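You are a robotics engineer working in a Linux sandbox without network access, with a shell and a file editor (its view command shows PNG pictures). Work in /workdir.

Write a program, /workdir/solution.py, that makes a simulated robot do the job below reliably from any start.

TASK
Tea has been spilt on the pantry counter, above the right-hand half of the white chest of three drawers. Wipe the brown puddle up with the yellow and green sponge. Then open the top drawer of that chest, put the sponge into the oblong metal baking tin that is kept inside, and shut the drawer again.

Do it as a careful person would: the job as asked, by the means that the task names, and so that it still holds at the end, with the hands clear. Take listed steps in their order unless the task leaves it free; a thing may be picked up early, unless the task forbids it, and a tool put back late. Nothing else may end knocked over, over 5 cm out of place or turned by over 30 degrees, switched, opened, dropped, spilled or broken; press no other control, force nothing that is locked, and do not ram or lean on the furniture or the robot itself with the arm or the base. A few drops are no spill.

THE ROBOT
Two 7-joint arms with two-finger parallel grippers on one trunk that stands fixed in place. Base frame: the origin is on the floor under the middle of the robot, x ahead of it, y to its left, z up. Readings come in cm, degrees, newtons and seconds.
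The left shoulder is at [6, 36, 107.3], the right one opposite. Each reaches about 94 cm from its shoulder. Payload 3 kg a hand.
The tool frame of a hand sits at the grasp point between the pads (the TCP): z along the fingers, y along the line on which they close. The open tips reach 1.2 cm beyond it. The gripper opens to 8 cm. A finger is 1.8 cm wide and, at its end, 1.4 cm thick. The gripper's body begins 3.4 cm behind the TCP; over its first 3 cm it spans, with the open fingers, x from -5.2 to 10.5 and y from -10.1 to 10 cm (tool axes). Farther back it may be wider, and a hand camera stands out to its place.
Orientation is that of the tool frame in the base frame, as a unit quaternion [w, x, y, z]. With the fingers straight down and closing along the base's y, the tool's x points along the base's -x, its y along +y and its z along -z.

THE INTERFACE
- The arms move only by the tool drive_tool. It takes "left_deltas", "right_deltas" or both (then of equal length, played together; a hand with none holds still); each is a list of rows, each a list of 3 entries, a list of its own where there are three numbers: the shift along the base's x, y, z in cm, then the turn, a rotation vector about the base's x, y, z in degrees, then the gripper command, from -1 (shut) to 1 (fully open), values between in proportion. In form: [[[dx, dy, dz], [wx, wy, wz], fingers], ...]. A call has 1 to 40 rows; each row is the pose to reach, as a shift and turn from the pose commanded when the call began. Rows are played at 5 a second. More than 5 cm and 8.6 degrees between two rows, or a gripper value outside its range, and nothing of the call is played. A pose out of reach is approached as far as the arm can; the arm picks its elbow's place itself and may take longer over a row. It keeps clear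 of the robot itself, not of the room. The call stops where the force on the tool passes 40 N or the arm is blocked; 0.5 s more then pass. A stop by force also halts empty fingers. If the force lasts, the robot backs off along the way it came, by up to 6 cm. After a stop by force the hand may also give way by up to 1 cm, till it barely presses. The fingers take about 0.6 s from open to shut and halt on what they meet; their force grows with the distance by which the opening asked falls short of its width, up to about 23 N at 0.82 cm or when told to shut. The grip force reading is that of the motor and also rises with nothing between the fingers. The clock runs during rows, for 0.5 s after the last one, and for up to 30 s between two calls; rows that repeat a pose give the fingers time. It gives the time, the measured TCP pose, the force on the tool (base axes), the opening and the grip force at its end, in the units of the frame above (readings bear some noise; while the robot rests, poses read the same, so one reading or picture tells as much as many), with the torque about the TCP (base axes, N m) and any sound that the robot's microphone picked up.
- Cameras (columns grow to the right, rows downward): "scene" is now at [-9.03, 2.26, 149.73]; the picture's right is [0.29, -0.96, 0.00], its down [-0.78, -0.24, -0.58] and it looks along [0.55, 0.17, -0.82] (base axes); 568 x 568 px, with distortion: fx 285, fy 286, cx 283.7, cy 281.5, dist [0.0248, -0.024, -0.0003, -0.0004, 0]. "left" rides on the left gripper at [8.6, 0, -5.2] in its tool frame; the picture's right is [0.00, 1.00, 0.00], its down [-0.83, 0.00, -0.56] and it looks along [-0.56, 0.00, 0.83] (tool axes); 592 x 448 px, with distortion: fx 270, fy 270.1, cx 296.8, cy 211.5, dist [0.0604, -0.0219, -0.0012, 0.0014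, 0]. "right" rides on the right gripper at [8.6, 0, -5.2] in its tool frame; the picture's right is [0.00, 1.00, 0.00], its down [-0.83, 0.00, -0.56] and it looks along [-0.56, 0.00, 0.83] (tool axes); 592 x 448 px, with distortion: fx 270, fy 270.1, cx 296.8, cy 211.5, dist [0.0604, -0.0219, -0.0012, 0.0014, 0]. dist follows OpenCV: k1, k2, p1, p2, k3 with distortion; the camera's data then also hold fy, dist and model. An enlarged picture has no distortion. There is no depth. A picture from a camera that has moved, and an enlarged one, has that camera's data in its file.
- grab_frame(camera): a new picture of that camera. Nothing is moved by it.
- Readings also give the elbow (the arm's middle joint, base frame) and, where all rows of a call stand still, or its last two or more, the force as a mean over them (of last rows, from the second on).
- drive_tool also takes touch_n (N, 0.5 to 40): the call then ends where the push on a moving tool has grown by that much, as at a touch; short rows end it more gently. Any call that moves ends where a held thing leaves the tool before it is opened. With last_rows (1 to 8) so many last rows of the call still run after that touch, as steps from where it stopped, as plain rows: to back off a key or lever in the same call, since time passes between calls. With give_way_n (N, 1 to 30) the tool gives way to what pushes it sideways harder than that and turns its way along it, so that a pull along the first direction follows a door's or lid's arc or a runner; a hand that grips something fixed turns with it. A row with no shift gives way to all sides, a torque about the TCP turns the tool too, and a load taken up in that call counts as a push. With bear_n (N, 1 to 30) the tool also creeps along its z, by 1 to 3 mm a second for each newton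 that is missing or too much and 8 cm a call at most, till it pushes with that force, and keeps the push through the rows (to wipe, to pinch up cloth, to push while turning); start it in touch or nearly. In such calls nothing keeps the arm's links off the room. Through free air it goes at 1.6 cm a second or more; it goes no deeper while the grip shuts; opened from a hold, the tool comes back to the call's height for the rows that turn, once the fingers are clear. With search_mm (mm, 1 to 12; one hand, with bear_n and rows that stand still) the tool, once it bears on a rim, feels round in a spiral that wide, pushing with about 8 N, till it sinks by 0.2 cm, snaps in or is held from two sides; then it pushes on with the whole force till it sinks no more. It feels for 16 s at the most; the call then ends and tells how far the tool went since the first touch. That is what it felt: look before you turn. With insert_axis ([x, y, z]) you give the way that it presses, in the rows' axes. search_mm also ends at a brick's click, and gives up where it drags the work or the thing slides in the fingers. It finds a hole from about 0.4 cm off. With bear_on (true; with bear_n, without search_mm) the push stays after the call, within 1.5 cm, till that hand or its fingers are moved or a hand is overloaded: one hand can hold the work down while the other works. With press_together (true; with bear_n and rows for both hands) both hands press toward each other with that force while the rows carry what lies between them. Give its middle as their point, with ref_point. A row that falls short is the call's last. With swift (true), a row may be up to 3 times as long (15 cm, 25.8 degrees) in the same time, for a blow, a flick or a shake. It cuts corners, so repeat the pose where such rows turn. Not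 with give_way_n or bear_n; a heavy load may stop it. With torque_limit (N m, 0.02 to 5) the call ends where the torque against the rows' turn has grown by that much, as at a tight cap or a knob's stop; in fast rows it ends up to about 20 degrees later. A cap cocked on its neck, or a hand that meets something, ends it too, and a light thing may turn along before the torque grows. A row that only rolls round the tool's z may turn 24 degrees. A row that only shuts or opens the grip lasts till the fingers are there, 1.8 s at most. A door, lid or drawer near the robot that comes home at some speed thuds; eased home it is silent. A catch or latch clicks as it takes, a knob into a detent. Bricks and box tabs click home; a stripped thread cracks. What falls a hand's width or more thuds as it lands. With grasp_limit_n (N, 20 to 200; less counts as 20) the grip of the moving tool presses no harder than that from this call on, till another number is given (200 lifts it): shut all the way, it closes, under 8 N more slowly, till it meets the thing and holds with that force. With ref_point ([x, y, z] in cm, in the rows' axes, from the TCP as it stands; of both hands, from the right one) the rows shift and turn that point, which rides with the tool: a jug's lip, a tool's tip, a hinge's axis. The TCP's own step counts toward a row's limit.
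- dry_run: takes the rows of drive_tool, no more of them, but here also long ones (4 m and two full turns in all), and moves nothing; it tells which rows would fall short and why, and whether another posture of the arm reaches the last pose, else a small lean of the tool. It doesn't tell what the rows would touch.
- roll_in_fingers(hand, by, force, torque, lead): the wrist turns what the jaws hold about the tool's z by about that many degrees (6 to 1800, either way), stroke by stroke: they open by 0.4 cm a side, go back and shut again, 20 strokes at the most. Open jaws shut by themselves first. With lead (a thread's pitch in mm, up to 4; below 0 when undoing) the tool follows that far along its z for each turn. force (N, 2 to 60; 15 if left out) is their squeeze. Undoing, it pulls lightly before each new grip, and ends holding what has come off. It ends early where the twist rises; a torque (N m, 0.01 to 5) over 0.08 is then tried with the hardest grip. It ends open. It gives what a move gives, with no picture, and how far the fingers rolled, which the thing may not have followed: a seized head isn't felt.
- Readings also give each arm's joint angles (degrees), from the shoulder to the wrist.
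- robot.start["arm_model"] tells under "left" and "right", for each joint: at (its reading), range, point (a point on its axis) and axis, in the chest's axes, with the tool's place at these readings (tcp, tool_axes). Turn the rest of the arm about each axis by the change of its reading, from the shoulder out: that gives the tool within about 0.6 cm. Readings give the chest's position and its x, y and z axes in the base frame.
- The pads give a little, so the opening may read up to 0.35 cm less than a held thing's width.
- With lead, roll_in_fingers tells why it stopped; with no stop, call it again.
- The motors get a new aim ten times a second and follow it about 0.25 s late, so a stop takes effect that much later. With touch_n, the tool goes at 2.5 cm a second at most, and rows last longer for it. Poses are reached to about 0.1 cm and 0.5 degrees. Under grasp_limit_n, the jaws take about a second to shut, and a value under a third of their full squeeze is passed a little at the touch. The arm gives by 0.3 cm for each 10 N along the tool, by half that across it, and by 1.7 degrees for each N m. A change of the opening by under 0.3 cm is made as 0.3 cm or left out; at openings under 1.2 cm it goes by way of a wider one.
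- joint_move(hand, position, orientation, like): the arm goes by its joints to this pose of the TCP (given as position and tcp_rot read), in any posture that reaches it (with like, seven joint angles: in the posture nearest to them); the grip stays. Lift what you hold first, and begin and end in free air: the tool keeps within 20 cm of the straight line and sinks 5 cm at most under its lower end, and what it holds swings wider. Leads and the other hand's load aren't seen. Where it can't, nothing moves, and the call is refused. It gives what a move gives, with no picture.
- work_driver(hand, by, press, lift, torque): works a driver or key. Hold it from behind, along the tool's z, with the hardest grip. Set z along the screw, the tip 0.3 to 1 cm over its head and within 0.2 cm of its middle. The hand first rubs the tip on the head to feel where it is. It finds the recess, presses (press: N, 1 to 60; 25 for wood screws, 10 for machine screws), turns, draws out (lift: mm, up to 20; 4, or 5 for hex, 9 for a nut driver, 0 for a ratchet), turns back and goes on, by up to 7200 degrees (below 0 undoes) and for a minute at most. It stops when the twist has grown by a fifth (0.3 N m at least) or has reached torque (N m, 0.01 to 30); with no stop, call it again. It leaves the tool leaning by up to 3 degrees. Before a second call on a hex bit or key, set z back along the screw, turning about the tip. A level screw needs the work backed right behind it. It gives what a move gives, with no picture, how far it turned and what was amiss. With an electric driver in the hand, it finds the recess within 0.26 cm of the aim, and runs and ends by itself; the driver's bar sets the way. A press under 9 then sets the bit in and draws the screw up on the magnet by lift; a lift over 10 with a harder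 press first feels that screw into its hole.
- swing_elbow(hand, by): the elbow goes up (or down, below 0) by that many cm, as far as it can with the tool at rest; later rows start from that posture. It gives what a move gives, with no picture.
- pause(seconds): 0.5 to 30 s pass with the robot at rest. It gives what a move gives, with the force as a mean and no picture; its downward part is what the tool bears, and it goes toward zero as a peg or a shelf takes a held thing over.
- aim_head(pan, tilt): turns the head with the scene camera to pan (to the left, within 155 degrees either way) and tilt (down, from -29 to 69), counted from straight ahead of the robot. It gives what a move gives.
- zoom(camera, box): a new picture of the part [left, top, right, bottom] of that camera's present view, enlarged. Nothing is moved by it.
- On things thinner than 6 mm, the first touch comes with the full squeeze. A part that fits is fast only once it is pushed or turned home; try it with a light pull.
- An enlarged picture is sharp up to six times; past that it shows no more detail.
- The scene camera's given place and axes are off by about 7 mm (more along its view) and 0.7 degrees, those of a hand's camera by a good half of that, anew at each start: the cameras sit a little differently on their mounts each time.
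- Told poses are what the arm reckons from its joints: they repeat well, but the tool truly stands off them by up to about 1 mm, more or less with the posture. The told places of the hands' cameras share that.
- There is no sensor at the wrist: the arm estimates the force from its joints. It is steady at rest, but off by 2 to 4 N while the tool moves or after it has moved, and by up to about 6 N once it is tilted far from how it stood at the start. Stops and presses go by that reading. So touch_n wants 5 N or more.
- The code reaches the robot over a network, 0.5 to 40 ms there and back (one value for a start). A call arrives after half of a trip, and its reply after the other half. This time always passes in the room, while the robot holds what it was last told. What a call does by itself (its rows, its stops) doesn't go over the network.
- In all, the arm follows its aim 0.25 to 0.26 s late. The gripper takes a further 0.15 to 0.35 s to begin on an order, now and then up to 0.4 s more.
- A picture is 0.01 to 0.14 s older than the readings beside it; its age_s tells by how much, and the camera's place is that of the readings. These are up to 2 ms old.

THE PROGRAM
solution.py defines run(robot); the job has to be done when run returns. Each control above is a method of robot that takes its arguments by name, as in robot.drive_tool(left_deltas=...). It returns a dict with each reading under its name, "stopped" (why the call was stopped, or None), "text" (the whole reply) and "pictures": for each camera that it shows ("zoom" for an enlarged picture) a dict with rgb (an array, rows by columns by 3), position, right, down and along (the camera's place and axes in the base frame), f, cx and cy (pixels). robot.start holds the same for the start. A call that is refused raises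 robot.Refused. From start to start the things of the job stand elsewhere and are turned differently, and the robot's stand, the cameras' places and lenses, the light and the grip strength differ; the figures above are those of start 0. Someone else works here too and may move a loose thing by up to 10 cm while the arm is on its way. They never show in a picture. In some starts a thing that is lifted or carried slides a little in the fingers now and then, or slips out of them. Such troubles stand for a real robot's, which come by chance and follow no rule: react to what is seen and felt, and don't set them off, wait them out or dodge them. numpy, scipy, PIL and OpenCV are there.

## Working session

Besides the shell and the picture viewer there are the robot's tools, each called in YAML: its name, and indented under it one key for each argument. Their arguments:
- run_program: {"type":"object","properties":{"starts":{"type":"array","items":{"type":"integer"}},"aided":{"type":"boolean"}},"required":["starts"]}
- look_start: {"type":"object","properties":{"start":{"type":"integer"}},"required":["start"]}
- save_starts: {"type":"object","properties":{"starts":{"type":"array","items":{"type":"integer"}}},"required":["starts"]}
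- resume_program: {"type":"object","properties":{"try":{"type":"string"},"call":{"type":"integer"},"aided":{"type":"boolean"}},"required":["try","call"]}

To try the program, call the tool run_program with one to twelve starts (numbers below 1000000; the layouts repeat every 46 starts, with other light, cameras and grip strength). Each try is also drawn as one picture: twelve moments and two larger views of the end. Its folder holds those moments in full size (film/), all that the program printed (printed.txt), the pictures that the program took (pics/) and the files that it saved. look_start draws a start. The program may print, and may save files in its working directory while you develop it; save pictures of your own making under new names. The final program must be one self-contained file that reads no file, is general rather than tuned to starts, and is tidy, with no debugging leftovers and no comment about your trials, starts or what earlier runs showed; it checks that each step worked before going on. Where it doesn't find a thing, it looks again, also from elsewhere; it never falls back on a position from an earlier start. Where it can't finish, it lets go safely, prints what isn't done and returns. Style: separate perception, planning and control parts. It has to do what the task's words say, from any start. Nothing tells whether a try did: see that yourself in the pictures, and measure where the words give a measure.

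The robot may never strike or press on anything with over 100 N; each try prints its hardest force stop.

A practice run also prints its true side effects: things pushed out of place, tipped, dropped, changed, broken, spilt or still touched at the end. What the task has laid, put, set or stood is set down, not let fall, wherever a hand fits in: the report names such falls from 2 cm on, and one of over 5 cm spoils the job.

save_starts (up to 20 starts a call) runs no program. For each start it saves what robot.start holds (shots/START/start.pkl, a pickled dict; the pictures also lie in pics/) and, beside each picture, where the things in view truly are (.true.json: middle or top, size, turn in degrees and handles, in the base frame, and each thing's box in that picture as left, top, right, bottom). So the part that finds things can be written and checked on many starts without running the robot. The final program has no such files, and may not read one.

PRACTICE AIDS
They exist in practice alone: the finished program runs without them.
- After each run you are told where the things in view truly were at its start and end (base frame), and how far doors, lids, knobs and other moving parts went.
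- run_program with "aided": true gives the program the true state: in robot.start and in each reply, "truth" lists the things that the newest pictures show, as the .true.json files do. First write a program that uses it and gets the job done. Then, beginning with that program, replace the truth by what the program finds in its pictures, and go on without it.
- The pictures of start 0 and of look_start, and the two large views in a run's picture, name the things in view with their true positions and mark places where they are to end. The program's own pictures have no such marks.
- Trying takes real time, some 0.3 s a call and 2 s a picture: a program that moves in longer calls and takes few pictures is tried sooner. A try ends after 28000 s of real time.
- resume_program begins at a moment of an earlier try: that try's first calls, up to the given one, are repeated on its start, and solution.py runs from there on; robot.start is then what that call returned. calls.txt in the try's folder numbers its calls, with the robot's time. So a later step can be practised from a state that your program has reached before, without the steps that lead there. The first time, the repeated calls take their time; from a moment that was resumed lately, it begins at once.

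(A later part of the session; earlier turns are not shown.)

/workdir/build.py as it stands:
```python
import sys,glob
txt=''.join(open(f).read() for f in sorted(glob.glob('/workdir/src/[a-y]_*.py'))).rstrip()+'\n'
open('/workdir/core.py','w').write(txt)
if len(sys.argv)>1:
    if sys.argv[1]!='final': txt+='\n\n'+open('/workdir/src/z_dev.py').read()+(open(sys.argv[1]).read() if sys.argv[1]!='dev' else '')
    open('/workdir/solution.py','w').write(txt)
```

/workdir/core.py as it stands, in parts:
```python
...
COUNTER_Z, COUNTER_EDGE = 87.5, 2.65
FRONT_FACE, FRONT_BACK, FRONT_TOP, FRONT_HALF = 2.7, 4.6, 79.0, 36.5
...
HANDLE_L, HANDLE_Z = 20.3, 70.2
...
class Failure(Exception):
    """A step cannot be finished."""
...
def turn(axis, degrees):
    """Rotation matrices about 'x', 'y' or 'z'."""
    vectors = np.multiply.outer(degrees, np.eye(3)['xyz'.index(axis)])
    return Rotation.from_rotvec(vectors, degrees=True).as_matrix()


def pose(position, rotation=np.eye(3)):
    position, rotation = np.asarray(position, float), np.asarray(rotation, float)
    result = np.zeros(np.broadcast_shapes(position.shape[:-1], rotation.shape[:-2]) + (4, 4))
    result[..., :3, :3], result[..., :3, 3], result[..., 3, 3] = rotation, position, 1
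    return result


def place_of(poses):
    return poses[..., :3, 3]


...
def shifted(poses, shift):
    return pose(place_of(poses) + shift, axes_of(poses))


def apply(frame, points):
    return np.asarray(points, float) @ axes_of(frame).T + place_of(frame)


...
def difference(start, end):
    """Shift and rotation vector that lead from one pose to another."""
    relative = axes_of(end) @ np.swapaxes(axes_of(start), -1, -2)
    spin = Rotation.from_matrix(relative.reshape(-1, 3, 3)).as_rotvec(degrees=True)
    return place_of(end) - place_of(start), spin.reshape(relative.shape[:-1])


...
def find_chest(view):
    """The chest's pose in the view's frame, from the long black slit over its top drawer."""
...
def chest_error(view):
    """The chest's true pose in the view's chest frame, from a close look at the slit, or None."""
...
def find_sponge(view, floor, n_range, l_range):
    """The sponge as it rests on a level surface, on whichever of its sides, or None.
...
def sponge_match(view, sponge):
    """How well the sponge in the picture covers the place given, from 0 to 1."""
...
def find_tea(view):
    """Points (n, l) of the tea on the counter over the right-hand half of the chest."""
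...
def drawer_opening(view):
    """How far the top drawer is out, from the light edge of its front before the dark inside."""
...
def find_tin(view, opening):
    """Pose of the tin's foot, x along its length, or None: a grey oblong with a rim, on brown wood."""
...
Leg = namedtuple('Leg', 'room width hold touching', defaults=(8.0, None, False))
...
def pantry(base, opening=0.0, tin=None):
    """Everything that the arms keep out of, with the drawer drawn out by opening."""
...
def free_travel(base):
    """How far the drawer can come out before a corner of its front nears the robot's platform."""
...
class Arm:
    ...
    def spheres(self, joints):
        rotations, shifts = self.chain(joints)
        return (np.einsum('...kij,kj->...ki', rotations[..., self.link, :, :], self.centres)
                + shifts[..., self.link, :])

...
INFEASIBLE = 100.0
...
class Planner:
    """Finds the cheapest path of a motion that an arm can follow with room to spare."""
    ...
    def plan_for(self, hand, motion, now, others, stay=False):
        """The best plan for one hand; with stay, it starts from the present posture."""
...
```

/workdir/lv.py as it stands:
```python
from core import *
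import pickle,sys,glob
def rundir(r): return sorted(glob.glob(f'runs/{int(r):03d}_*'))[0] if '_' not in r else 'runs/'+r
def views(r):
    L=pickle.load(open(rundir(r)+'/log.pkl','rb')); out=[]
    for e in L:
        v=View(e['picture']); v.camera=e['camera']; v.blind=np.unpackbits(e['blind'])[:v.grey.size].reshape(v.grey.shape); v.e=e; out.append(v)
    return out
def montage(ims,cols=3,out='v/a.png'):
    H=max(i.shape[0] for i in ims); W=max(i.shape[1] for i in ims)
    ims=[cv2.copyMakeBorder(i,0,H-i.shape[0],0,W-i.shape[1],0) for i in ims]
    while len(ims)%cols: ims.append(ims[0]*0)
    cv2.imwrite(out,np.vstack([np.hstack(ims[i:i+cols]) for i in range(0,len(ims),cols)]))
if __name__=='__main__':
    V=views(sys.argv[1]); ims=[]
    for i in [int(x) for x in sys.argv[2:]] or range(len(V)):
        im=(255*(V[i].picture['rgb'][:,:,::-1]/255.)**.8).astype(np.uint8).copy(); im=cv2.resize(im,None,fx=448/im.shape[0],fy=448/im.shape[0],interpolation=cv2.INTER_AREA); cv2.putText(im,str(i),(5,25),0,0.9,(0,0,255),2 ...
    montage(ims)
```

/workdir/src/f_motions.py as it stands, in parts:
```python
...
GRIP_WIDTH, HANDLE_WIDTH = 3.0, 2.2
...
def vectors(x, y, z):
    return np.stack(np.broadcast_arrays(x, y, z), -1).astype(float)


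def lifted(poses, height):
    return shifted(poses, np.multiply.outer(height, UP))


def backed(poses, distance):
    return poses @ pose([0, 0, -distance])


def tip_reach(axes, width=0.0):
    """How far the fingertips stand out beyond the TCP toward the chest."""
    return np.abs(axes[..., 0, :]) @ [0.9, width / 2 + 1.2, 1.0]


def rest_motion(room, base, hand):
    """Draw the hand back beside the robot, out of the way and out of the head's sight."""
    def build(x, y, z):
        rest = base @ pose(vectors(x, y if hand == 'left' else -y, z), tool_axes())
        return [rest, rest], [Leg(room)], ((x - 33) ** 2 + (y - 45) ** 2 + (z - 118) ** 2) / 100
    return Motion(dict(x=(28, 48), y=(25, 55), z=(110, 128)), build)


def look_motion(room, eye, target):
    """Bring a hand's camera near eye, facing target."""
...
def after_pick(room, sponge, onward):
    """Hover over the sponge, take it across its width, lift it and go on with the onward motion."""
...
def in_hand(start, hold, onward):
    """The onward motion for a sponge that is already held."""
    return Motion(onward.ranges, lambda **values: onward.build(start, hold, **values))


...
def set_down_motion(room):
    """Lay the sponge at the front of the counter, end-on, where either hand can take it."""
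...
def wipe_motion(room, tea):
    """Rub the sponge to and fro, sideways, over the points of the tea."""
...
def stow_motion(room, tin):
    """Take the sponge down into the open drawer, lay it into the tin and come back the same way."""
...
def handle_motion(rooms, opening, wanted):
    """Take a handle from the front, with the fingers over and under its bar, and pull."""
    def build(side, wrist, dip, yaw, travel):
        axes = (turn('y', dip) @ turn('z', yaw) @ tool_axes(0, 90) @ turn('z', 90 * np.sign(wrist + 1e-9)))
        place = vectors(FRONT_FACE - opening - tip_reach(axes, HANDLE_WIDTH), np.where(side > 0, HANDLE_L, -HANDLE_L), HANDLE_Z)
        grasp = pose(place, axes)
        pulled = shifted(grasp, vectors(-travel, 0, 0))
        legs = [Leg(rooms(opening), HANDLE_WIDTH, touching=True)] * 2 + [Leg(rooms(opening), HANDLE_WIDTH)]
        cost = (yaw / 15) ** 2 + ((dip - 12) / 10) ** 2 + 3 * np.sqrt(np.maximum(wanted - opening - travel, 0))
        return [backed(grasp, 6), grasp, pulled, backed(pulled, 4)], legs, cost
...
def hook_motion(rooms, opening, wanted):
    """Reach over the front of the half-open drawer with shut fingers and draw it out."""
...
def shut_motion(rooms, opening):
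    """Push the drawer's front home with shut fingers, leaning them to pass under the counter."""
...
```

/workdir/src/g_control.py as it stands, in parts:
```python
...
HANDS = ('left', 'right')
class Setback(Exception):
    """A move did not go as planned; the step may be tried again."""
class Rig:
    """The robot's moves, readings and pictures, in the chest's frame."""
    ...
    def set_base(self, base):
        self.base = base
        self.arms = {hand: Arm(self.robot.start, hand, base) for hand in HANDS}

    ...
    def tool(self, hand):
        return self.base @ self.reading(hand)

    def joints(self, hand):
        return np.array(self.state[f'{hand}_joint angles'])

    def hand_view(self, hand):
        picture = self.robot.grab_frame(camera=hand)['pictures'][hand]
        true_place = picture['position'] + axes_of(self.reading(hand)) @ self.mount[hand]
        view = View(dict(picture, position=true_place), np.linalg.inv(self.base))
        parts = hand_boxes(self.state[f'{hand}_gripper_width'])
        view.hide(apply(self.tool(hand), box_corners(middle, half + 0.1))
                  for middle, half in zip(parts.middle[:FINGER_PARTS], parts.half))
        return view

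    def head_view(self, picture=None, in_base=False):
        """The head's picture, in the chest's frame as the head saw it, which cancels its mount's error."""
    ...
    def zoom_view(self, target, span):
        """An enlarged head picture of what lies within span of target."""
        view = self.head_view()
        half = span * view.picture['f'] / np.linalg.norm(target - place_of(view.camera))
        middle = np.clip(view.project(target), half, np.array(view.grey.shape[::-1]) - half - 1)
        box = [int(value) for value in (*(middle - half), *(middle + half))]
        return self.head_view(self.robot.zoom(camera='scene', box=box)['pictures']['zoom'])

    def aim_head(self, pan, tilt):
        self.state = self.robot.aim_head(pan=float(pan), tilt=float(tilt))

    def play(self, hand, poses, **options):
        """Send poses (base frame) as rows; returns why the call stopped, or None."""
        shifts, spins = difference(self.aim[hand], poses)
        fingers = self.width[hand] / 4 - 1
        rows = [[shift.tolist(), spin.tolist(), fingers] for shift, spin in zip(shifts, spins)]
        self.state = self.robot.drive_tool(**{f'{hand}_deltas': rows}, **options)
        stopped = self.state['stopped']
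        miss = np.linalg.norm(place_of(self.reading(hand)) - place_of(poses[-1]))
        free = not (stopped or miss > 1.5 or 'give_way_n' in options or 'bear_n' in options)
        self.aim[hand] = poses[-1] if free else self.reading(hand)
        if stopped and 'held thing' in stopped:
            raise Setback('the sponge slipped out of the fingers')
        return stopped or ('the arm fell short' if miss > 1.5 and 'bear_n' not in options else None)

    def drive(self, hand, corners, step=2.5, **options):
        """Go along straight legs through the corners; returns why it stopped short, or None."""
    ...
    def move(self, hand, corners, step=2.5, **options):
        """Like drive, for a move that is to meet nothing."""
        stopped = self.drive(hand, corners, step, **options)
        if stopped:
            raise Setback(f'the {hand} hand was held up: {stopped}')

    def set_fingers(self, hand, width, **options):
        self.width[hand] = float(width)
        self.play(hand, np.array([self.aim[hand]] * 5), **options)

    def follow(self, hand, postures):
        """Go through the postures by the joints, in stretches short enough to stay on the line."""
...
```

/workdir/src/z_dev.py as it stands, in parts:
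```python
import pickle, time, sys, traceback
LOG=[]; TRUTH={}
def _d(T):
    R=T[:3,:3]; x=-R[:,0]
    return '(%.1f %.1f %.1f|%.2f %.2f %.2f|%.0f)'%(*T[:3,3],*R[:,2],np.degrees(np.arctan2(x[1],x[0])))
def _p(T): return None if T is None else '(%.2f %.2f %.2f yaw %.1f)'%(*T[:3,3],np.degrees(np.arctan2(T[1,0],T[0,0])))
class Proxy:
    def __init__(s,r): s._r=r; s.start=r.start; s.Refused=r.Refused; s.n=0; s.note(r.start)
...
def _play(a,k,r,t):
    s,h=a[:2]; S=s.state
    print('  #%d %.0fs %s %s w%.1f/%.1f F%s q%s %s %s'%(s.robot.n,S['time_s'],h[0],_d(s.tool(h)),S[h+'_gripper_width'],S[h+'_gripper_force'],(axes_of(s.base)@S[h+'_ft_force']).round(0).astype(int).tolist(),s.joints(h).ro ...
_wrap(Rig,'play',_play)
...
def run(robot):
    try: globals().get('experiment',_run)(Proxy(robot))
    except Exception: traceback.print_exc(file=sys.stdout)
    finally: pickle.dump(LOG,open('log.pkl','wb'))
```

```bash
cd /workdir && python3 - <<'E'
import re
p='src/g_control.py'; s=open(p).read()
s=s.replace('''        if stopped and 'held thing' in stopped:
            raise Setback('the sponge slipped out of the fingers')
        return stopped or ('the arm fell short' if miss > 1.5 and 'bear_n' not in options else None)
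''','''        if stopped and 'held thing' in stopped and self.gripping(hand):
            reached = np.linalg.norm(place_of(poses) - place_of(self.aim[hand]), axis=1).argmin()
            return self.play(hand, poses[reached:], **options)
        return stopped or ('the arm fell short' if miss > 1.5 else None)
''')
s=s.replace(" or 'give_way_n' in options or 'bear_n' in options)"," or 'give_way_n' in options)")
s=s.replace('''    def hand_view(self, hand):
''','''    def gripping(self, hand):
        return self.state[f'{hand}_gripper_force'] > 2.5 and self.state[f'{hand}_gripper_width'] > 0.5

    def hand_view(self, hand):
''')
open(p,'w').write(s)
E
cat > src/h_job.py <<'E'
# ------------------------------------------------------------------------------------------------
# The job
# ------------------------------------------------------------------------------------------------
# A view is given by the place of the camera and the point that it faces.
COUNTER_VIEWS = [((-15, -14, 108), (7, -14, 87)), ((-8, -24, 110), (10, -12, 87)), ((-8, 0, 112), (12, -8, 87))]
DRAWER_VIEWS = [((-23, -20, 102), (-2, -20, 66)), ((-18, -10, 98), (0, -20, 66)), ((-26, -26, 106), (0, -18, 66))]
COUNTER_AREA = (COUNTER_Z, (-2, 30), (-45, 20))
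WIPE_LAPS, WIPE_SQUASH = 3, 0.45


def other(hand):
    return HANDS[hand == 'left']


class Job:
    def __init__(self, robot):
        self.rig = Rig(robot)
        self.planner = None
        self.rests = {}
        self.busy = None
        self.opening = 0.0
        self.tin = None
        self.sponge = None
        self.hold = None

    # Moving about

    def room(self, opening=None):
        if opening is not None:
            return pantry(self.rig.base, opening)
        return pantry(self.rig.base, self.opening, self.tin)

    def settle_frame(self, base):
        self.rig.set_base(base)
        self.planner = Planner(self.rig.arms)

    def bystander(self, hand):
        """The spheres of the other arm, as it will stand while this hand works."""
        idle = other(hand)
        return self.rig.arms[idle].spheres(self.rests.get(idle, self.rig.joints(idle)))

    def plan(self, motion, hands=HANDS, stay=False):
        """The best feasible plan and the route to its start, or None."""
        plans = []
        for hand in sorted(hands, key=lambda hand: hand != (self.busy or 'right')):
            plan = self.planner.plan_for(hand, motion, self.rig.joints(hand), self.bystander(hand), stay)
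            plans.append(plan._replace(cost=plan.cost + 1.5 * len(plans)))
            if plan.cost < 4:
                break
        for plan in sorted(plans, key=lambda plan: plan.cost):
            if plan.cost < INFEASIBLE:
                route = [] if stay else self.route(plan.hand, plan.joints, plan.legs[0].width)
                if route is not None:
                    return plan._replace(route=route)
        return None

    def route(self, hand, joints, width):
        leg = Leg(self.room(), max(width, self.rig.width[hand]))
        return self.planner.route(hand, self.rig.joints(hand), joints, leg, self.bystander(hand))

    def begin(self, plan):
        """Bring the plan's hand to the first corner of its path."""
        if plan is None:
            raise Setback('neither arm has room for the next move')
        if self.busy != plan.hand:
            self.rest()
        self.busy = plan.hand
        self.rig.follow(plan.hand, plan.route)
        self.rig.width[plan.hand] = plan.legs[0].width
        self.rig.move(plan.hand, [plan.corners[0]] * 3)
        return plan

    def rest(self):
        if self.busy:
            route = self.route(self.busy, self.rests[self.busy], 0)
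            if route is None:
                raise Setback(f'the {self.busy} arm finds no way back')
            self.rig.follow(self.busy, route)
            self.busy = None

    def views(self, spots):
        """Pictures by a hand's camera, from one spot after the other."""
        for eye, target in spots:
            plan = self.plan(look_motion(self.room(), np.array(eye), np.array(target)))
            if plan is not None:
                yield self.rig.hand_view(self.begin(plan).hand)

    def persist(self, step, done, tries=4):
        """Do a step until a check, made before and after each try, finds it done."""
        for _ in range(tries):
            if done():
                return
            try:
                step()
            except Setback as setback:
                print(f'Setback: {setback}.')
        if not done():
            raise Failure('several tries came to nothing')

    # Finding things

    def find_chest_by_head(self, picture=None):
        rig = self.rig
        pan, tilt = rig.state['head pan, tilt']
        for aim in None, (pan + 35, tilt), (pan - 35, tilt), (0, 35):
            if aim:
                rig.aim_head(*aim)
            chest = find_chest(rig.head_view(None if aim else picture, in_base=True))
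            if chest is not None:
                rig.head_frame = chest
                self.settle_frame(np.linalg.inv(chest))
                return
        raise Failure('the chest of drawers is not to be seen')

    def locate_chest(self):
        rig = self.rig
        self.find_chest_by_head(rig.robot.start['pictures']['scene'])
        for hand in HANDS:
            self.rests[hand] = self.begin(self.plan(rest_motion(self.room(), rig.base, hand), [hand])).joints
            self.busy = None
        x, y, z = apply(np.linalg.inv(rig.base), [-3, -5, 80]) - rig.robot.start['pictures']['scene']['position']
        rig.aim_head(np.degrees(np.arctan2(y, x)), np.degrees(np.arctan2(-z, np.hypot(x, y))))
        self.find_chest_by_head()
        for view in self.views(COUNTER_VIEWS):
            error = chest_error(view)
            if error is not None:
                self.settle_frame(np.linalg.inv(error) @ rig.base)
                return
        raise Failure('the chest of drawers cannot be made out from close by')

    def locate_sponge(self):
        """Find the sponge on the counter; returns the view that showed it."""
        for view in self.views(COUNTER_VIEWS):
            self.sponge = find_sponge(view, *COUNTER_AREA)
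            if self.sponge:
                return view
        raise Failure('the sponge is not to be seen')

    def measure_opening(self, spots):
        for view in self.views(spots):
            opening = drawer_opening(view)
            if opening is not None:
                self.opening = max(opening, 0)
                return opening
        raise Failure("the drawer's front is not to be seen")

    def locate_tin(self):
        for view in self.views(DRAWER_VIEWS):
            self.tin = find_tin(view, self.opening)
            if self.tin is not None:
                return view
        raise Failure('the baking tin is not to be seen')

    # Handling the sponge

    def take_sponge(self, onward):
        """Grasp the sponge so that the onward motion can follow; returns the plan, or None without one."""
        rig = self.rig
        for _ in range(5):
            plan = self.plan(after_pick(self.room(), self.sponge, onward))
            if plan is None:
                return None
            seen = find_sponge(rig.hand_view(self.begin(plan).hand), *COUNTER_AREA)
            if seen is None:
                self.locate_sponge()
                continue
            if seen.pose[:2, 0] @ self.sponge.pose[:2, 0] < 0:
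                seen = seen._replace(pose=seen.pose @ pose([0, 0, 0], turn('z', 180)))
            shift, spin = difference(self.sponge.pose, seen.pose)
            hover, grasp = seen.pose @ np.linalg.inv(self.sponge.pose) @ plan.corners[:2]
            self.sponge = seen
            if np.linalg.norm(shift) > 0.8 or np.linalg.norm(spin) > 6:
                continue
            if not rig.drive(plan.hand, [hover, grasp], 1, touch_n=7) and sponge_match(rig.hand_view(plan.hand), seen) > 0.7:
                rig.set_fingers(plan.hand, GRIP_WIDTH)
                self.hold = plan.legs[1].hold
                self.carry([plan.corners[2]], 1)
                rig.hand_view(plan.hand)
                return plan
            rig.move(plan.hand, [hover])
        raise Setback('the sponge could not be taken')

    def carry(self, corners, step=2.0, **options):
        """Drive with the sponge in the fingers; returns why it stopped short, or None."""
        stopped = self.rig.drive(self.busy, corners, step, **options)
        if not self.rig.gripping(self.busy):
            self.hold = None
            raise Setback('the sponge is no longer in the fingers')
        if stopped and not options:
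            raise Setback(f'the {self.busy} hand was held up: {stopped}')
        return stopped

    def set_sponge_down(self, plan=None):
        rig, hand = self.rig, self.busy
        plan = plan or self.plan(in_hand(rig.tool(hand), self.hold, set_down_motion(self.room())), [hand], stay=True)
        *_, via, over, down, away = plan.corners
        self.carry([via, over])
        self.carry([down], 0.4, touch_n=5)
        self.hold = None
        rig.set_fingers(hand, 8)
        rig.move(hand, [away])

    # The steps

    def wipe(self):
        self.tea = None

        def dry():
            tea = find_tea(self.locate_sponge())
            if len(tea) > 40:
                self.tea = cv2.convexHull(tea.astype(np.float32))[:, 0]
            return len(tea) <= 40

        self.persist(self.rub, dry)

    def rub(self):
        rig = self.rig
        plan = self.take_sponge(wipe_motion(self.room(), self.tea))
        if plan is None:
            return self.set_sponge_down(self.take_sponge(set_down_motion(self.room())))
        via, over, *lap, away = plan.corners[3:]
        try:
            self.carry([via, over])
            self.carry([lifted(lap[0], -WIPE_SQUASH)], 0.4, touch_n=10)
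            sink = rig.tool(plan.hand)[2, 3] - lap[0][2, 3]
            for _ in range(WIPE_LAPS):
                self.carry(lifted(np.array(lap[1:]), -WIPE_SQUASH), 1.0)
                rig.hand_view(plan.hand)
            self.carry([away])
            self.set_sponge_down()
        except Setback:
            rig.drive(plan.hand, [lifted(rig.tool(plan.hand), 4)])
            raise

    def open_drawer(self):
        wanted = free_travel(self.rig.base)

        def pull():
            (self.pull_handle if self.opening < 8 else self.hook_front)(wanted)

        self.pull_handle(wanted)
        self.persist(pull, lambda: self.measure_opening(DRAWER_VIEWS) > wanted - 1.5)

    def pull_handle(self, wanted):
        rig = self.rig
        plan = self.begin(self.plan(handle_motion(self.room, self.opening, wanted)))
        _, grasp, pulled, _ = plan.corners
        hand = plan.hand
        try:
            rig.move(hand, [backed(grasp, 3.5)])
            rig.hand_view(hand)
            if not rig.drive(hand, [backed(grasp, -1)], 0.3, touch_n=6):
                raise Setback("the fingers did not meet the drawer's front")
            rig.move(hand, [backed(rig.tool(hand), 0.15)])
            rig.set_fingers(hand, 0, give_way_n=5)
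            start = rig.tool(hand)
            rig.drive(hand, [shifted(start, place_of(pulled) - place_of(grasp))], 1, touch_n=34)
            self.opening += start[0, 3] - rig.tool(hand)[0, 3]
        finally:
            rig.set_fingers(hand, HANDLE_WIDTH)
            rig.drive(hand, [backed(rig.tool(hand), 4)], 1)

    def hook_front(self, wanted):
        rig = self.rig
        plan = self.begin(self.plan(hook_motion(self.room, self.opening, wanted)))
        _, hooked, pulled, _, _ = plan.corners
        try:
            rig.move(plan.hand, [hooked], 1, touch_n=8)
            rig.drive(plan.hand, [pulled], 1, touch_n=34)
            self.opening = wanted
        finally:
            clear = shifted(rig.tool(plan.hand), [1.5, 0, 0])
            rig.drive(plan.hand, [clear, lifted(clear, 6)])

    def stow(self):
        rig = self.rig
        self.locate_tin()
        self.locate_sponge()
        plan = self.take_sponge(stow_motion(self.room(), self.tin))
        high, low, over, final = plan.corners[3:7]
        self.carry([high])
        rig.hand_view(plan.hand)
        self.carry([low])
        rig.hand_view(plan.hand)
        rig.zoom_view(place_of(self.tin), 25)
        self.carry([over])
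        rig.hand_view(plan.hand)
        self.carry([final], 0.4, touch_n=6)
        rig.hand_view(plan.hand)
        self.hold = None
        rig.set_fingers(plan.hand, plan.legs[-1].width)
        rig.hand_view(plan.hand)
        rig.move(plan.hand, [over], 1)
        rig.move(plan.hand, [low, high])
        self.locate_tin()

    def shut_drawer(self):
        self.tin = None
        self.push_front()
        self.persist(self.push_front, lambda: self.measure_opening(COUNTER_VIEWS if self.opening < 12 else DRAWER_VIEWS) < 0.5)

    def push_front(self):
        rig = self.rig
        plan = self.begin(self.plan(shut_motion(self.room, self.opening)))
        _, ready, begin, midway, home, away = plan.corners
        try:
            rig.move(plan.hand, [ready], touch_n=8)
            rig.drive(plan.hand, [begin, midway, shifted(home, [-2, 0, 0])], 1, touch_n=34)
            rig.drive(plan.hand, [shifted(home, [1.0, 0, 0])], 0.25, touch_n=15)
            self.opening = max(home[0, 3] - rig.tool(plan.hand)[0, 3], 0)
        finally:
            rig.drive(plan.hand, [shifted(rig.tool(plan.hand), place_of(away) - place_of(home))])


def run(robot):
    job = Job(robot)
    job.locate_chest()
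    job.wipe()
    job.open_drawer()
    job.stow()
    job.shut_drawer()
    job.rest()
E
python3 - <<'E'
p='/workdir/src/z_dev.py'; s=open(p).read()
s=s.replace("LOG=[]; TRUTH={}\n","""LOG=[]; TRUTH={}
_print=print; _TR=[]
def print(*a,**k):
    _TR.append(' '.join(map(str,a)))
    if str(a[0]).startswith(('Setback','Not','Done')): _print(*a)
""")
s=s.replace("except Exception: traceback.print_exc(file=sys.stdout)","except Exception: _print(traceback.format_exc()[-600:]); _TR.append(traceback.format_exc())")
s=s.replace("finally: pickle.dump(LOG,open('log.pkl','wb'))","finally: pickle.dump(LOG,open('log.pkl','wb')); open('trace.txt','w').write('\\n'.join(_TR)+'\\n')")
s=s.replace("r or ''))","(r or '')[:70]))")
open(p,'w').write(s)
p='/workdir/src/f_motions.py'; s=open(p).read()
s=s.replace("@ [0.9, width / 2 + 1.2, 1.0]","@ [0.9, width / 2 + 1.2, 1.2]")
s=s.replace("""        place = vectors(FRONT_FACE - opening - tip_reach(axes, HANDLE_WIDTH), np.where(side > 0, HANDLE_L, -HANDLE_L), HANDLE_Z)
        grasp = pose(place, axes)
""","""        beyond = (FRONT_FACE - tip_reach(axes, HANDLE_WIDTH)) / axes[:, 0, 2]
        grasp = pose(vectors(-opening, np.where(side > 0, HANDLE_L, -HANDLE_L), HANDLE_Z) + beyond[:, None] * axes[:, :, 2], axes)
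""")
open(p,'w').write(s)
E
python3 build.py dev
```

```text
(no output)
```

run_program:
  starts: [5,3]
  aided: true

```text
start 5: the program ran to its end; ended at 212 s after 106 calls; force stops 0; side effects: spare sponge was dropped, not set down; sponge was let fall 32 cm into its place; picture: runs/015_start5/film.png
truly, at the start (base frame, cm): sponge middle [69.8, 18.0, 89.1]; top pantry drawer middle [74.5, 25.3, 67.0], slid to 0.0 (shut 0.0, open 29.6); loaf pan middle [96.4, 16.1, 64.4], turned -135.0 degrees; black tea box middle [57.9, 41.7, 90.3], turned -130.0 degrees; wooden tray middle [63.1, 44.0, 90.4], turned -135.0 degrees; lemon tea box middle [65.5, 49.3, 90.3], turned -133.0 degrees; chai tea box middle [51.2, 48.4, 90.3], turned -136.0 degrees; mint tea box middle [58.8, 56.0, 90.3], turned -139.0 degrees; kettle switch middle [82.8, 27.2, 91.3], turned to 0.0 degrees (shut 0.0, open 14.0); kettle lid middle [93.3, 24.0, 109.0], turned to -0.0 degrees (shut 0.0, open 82.0); kettle plug middle [91.9, 48.1, 103.0], turned -45.0 degrees; kettle middle [91.3, 22.0, 98.9], turned -135.0 degrees; kettle cord middle [94.9, 34.7, 89.7]; kettle base middle [93.5, 24.3, 88.6], turned -135.0 degrees
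truly, at the end (base frame, cm): sponge middle [85.8, 7.1, 63.0]; top pantry drawer middle [74.5, 25.3, 67.0], slid to 0.0 (shut 0.0, open 29.6); loaf pan middle [96.4, 16.1, 64.4], turned -135.0 degrees; chai tea box middle [51.2, 48.4, 90.3], turned -136.0 degrees; black tea box middle [57.9, 41.7, 90.3], turned -130.0 degrees; wooden tray middle [63.1, 44.0, 90.4], turned -135.0 degrees; mint tea box middle [58.8, 56.0, 90.3], turned -139.0 degrees; microwave timer dial middle [68.1, -61.9, 101.2], turned to 0.0 degrees (shut 0.0, open 180.0); lemon tea box middle [65.5, 49.3, 90.3], turned -133.0 degrees; microwave start button middle [67.4, -63.7, 94.9], slid to -0.0 (shut 0.0, open 0.3)
truly, parts that move: top pantry drawer slides from 0 (shut) to 296 (open) mm: 0 at the start, 0 to 286.4 on the way, 0 at the end; kettle switch turns from 0 (shut) to 14 (open) degrees: 0 at the start, 0 to 0 on the way, 0 at the end; kettle lid turns from 0 (shut) to 82 (open) degrees: -0 at the start, -0 to -0 on the way, -0 at the end; microwave stop button slides from 0 (shut) to 3 (open) mm: -0 at the start, -0 to -0 on the way, -0 at the end; microwave start button slides from 0 (shut) to 3 (open) mm: -0 at the start, -0 to -0 on the way, -0 at the end; microwave door turns from 0 (shut) to 95 (open) degrees: 0 at the start, 0 to 0 on the way, 0 at the end; microwave timer dial turns from 0 (shut) to 180 (open) degrees: 0 at the start, 0 to 0 on the way, 0 at the end; toaster cancel button slides from 0 (shut) to 2 (open) mm: -0 at the start, -0 to -0 on the way, -0 at the end

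start 3: the program ran to its end; ended at 202 s after 105 calls; force stops 0; side effects: none; picture: runs/015_start3/film.png
truly, at the start (base frame, cm): sponge middle [65.3, 24.3, 89.1]; top pantry drawer middle [67.5, 32.3, 67.0], slid to 0.0 (shut 0.0, open 29.6); loaf pan middle [89.4, 23.2, 64.4], turned -135.0 degrees; chai tea box middle [44.1, 55.4, 90.3], turned -136.0 degrees; black tea box middle [50.8, 48.7, 90.3], turned -130.0 degrees; wooden tray middle [56.0, 51.1, 90.4], turned -135.0 degrees; mint tea box middle [51.7, 63.1, 90.3], turned -139.0 degrees; lemon tea box middle [58.5, 56.4, 90.3], turned -133.0 degrees; kettle switch middle [75.7, 34.2, 91.3], turned to 0.0 degrees (shut 0.0, open 14.0)
truly, at the end (base frame, cm): sponge middle [83.4, 25.1, 66.5]; top pantry drawer middle [67.5, 32.3, 67.0], slid to 0.0 (shut 0.0, open 29.6); loaf pan middle [89.4, 23.2, 64.4], turned -135.0 degrees; chai tea box middle [44.1, 55.4, 90.3], turned -136.0 degrees; black tea box middle [50.8, 48.7, 90.3], turned -130.0 degrees; microwave timer dial middle [61.0, -54.8, 101.2], turned to 0.0 degrees (shut 0.0, open 180.0); wooden tray middle [56.0, 51.1, 90.4], turned -135.0 degrees; microwave start button middle [60.3, -56.6, 94.9], slid to -0.0 (shut 0.0, open 0.3); mint tea box middle [51.7, 63.1, 90.3], turned -139.0 degrees; microwave stop button middle [62.9, -54.0, 94.9], slid to -0.0 (shut 0.0, open 0.3); lemon tea box middle [58.5, 56.4, 90.3], turned -133.0 degrees; slotted wooden block middle [52.9, -72.7, 97.5], turned -139.0 degrees
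truly, parts that move: top pantry drawer slides from 0 (shut) to 296 (open) mm: 0 at the start, 0 to 209.4 on the way, 0 at the end; kettle switch turns from 0 (shut) to 14 (open) degrees: 0 at the start, 0 to 0 on the way, 0 at the end; microwave timer dial turns from 0 (shut) to 180 (open) degrees: 0 at the start, 0 to 0 on the way, 0 at the end; microwave door turns from 0 (shut) to 95 (open) degrees: 0 at the start, 0 to 0 on the way, 0 at the end; microwave stop button slides from 0 (shut) to 3 (open) mm: -0 at the start, -0 to -0 on the way, -0 at the end; microwave start button slides from 0 (shut) to 3 (open) mm: -0 at the start, -0 to -0 on the way, -0 at the end; kettle lid turns from 0 (shut) to 82 (open) degrees: -0 at the start, -0 to -0 on the way, -0 at the end; rice cooker cook button slides from 0 (shut) to 3 (open) mm: -0 at the start, -0 to -0 on the way, -0 at the end
```

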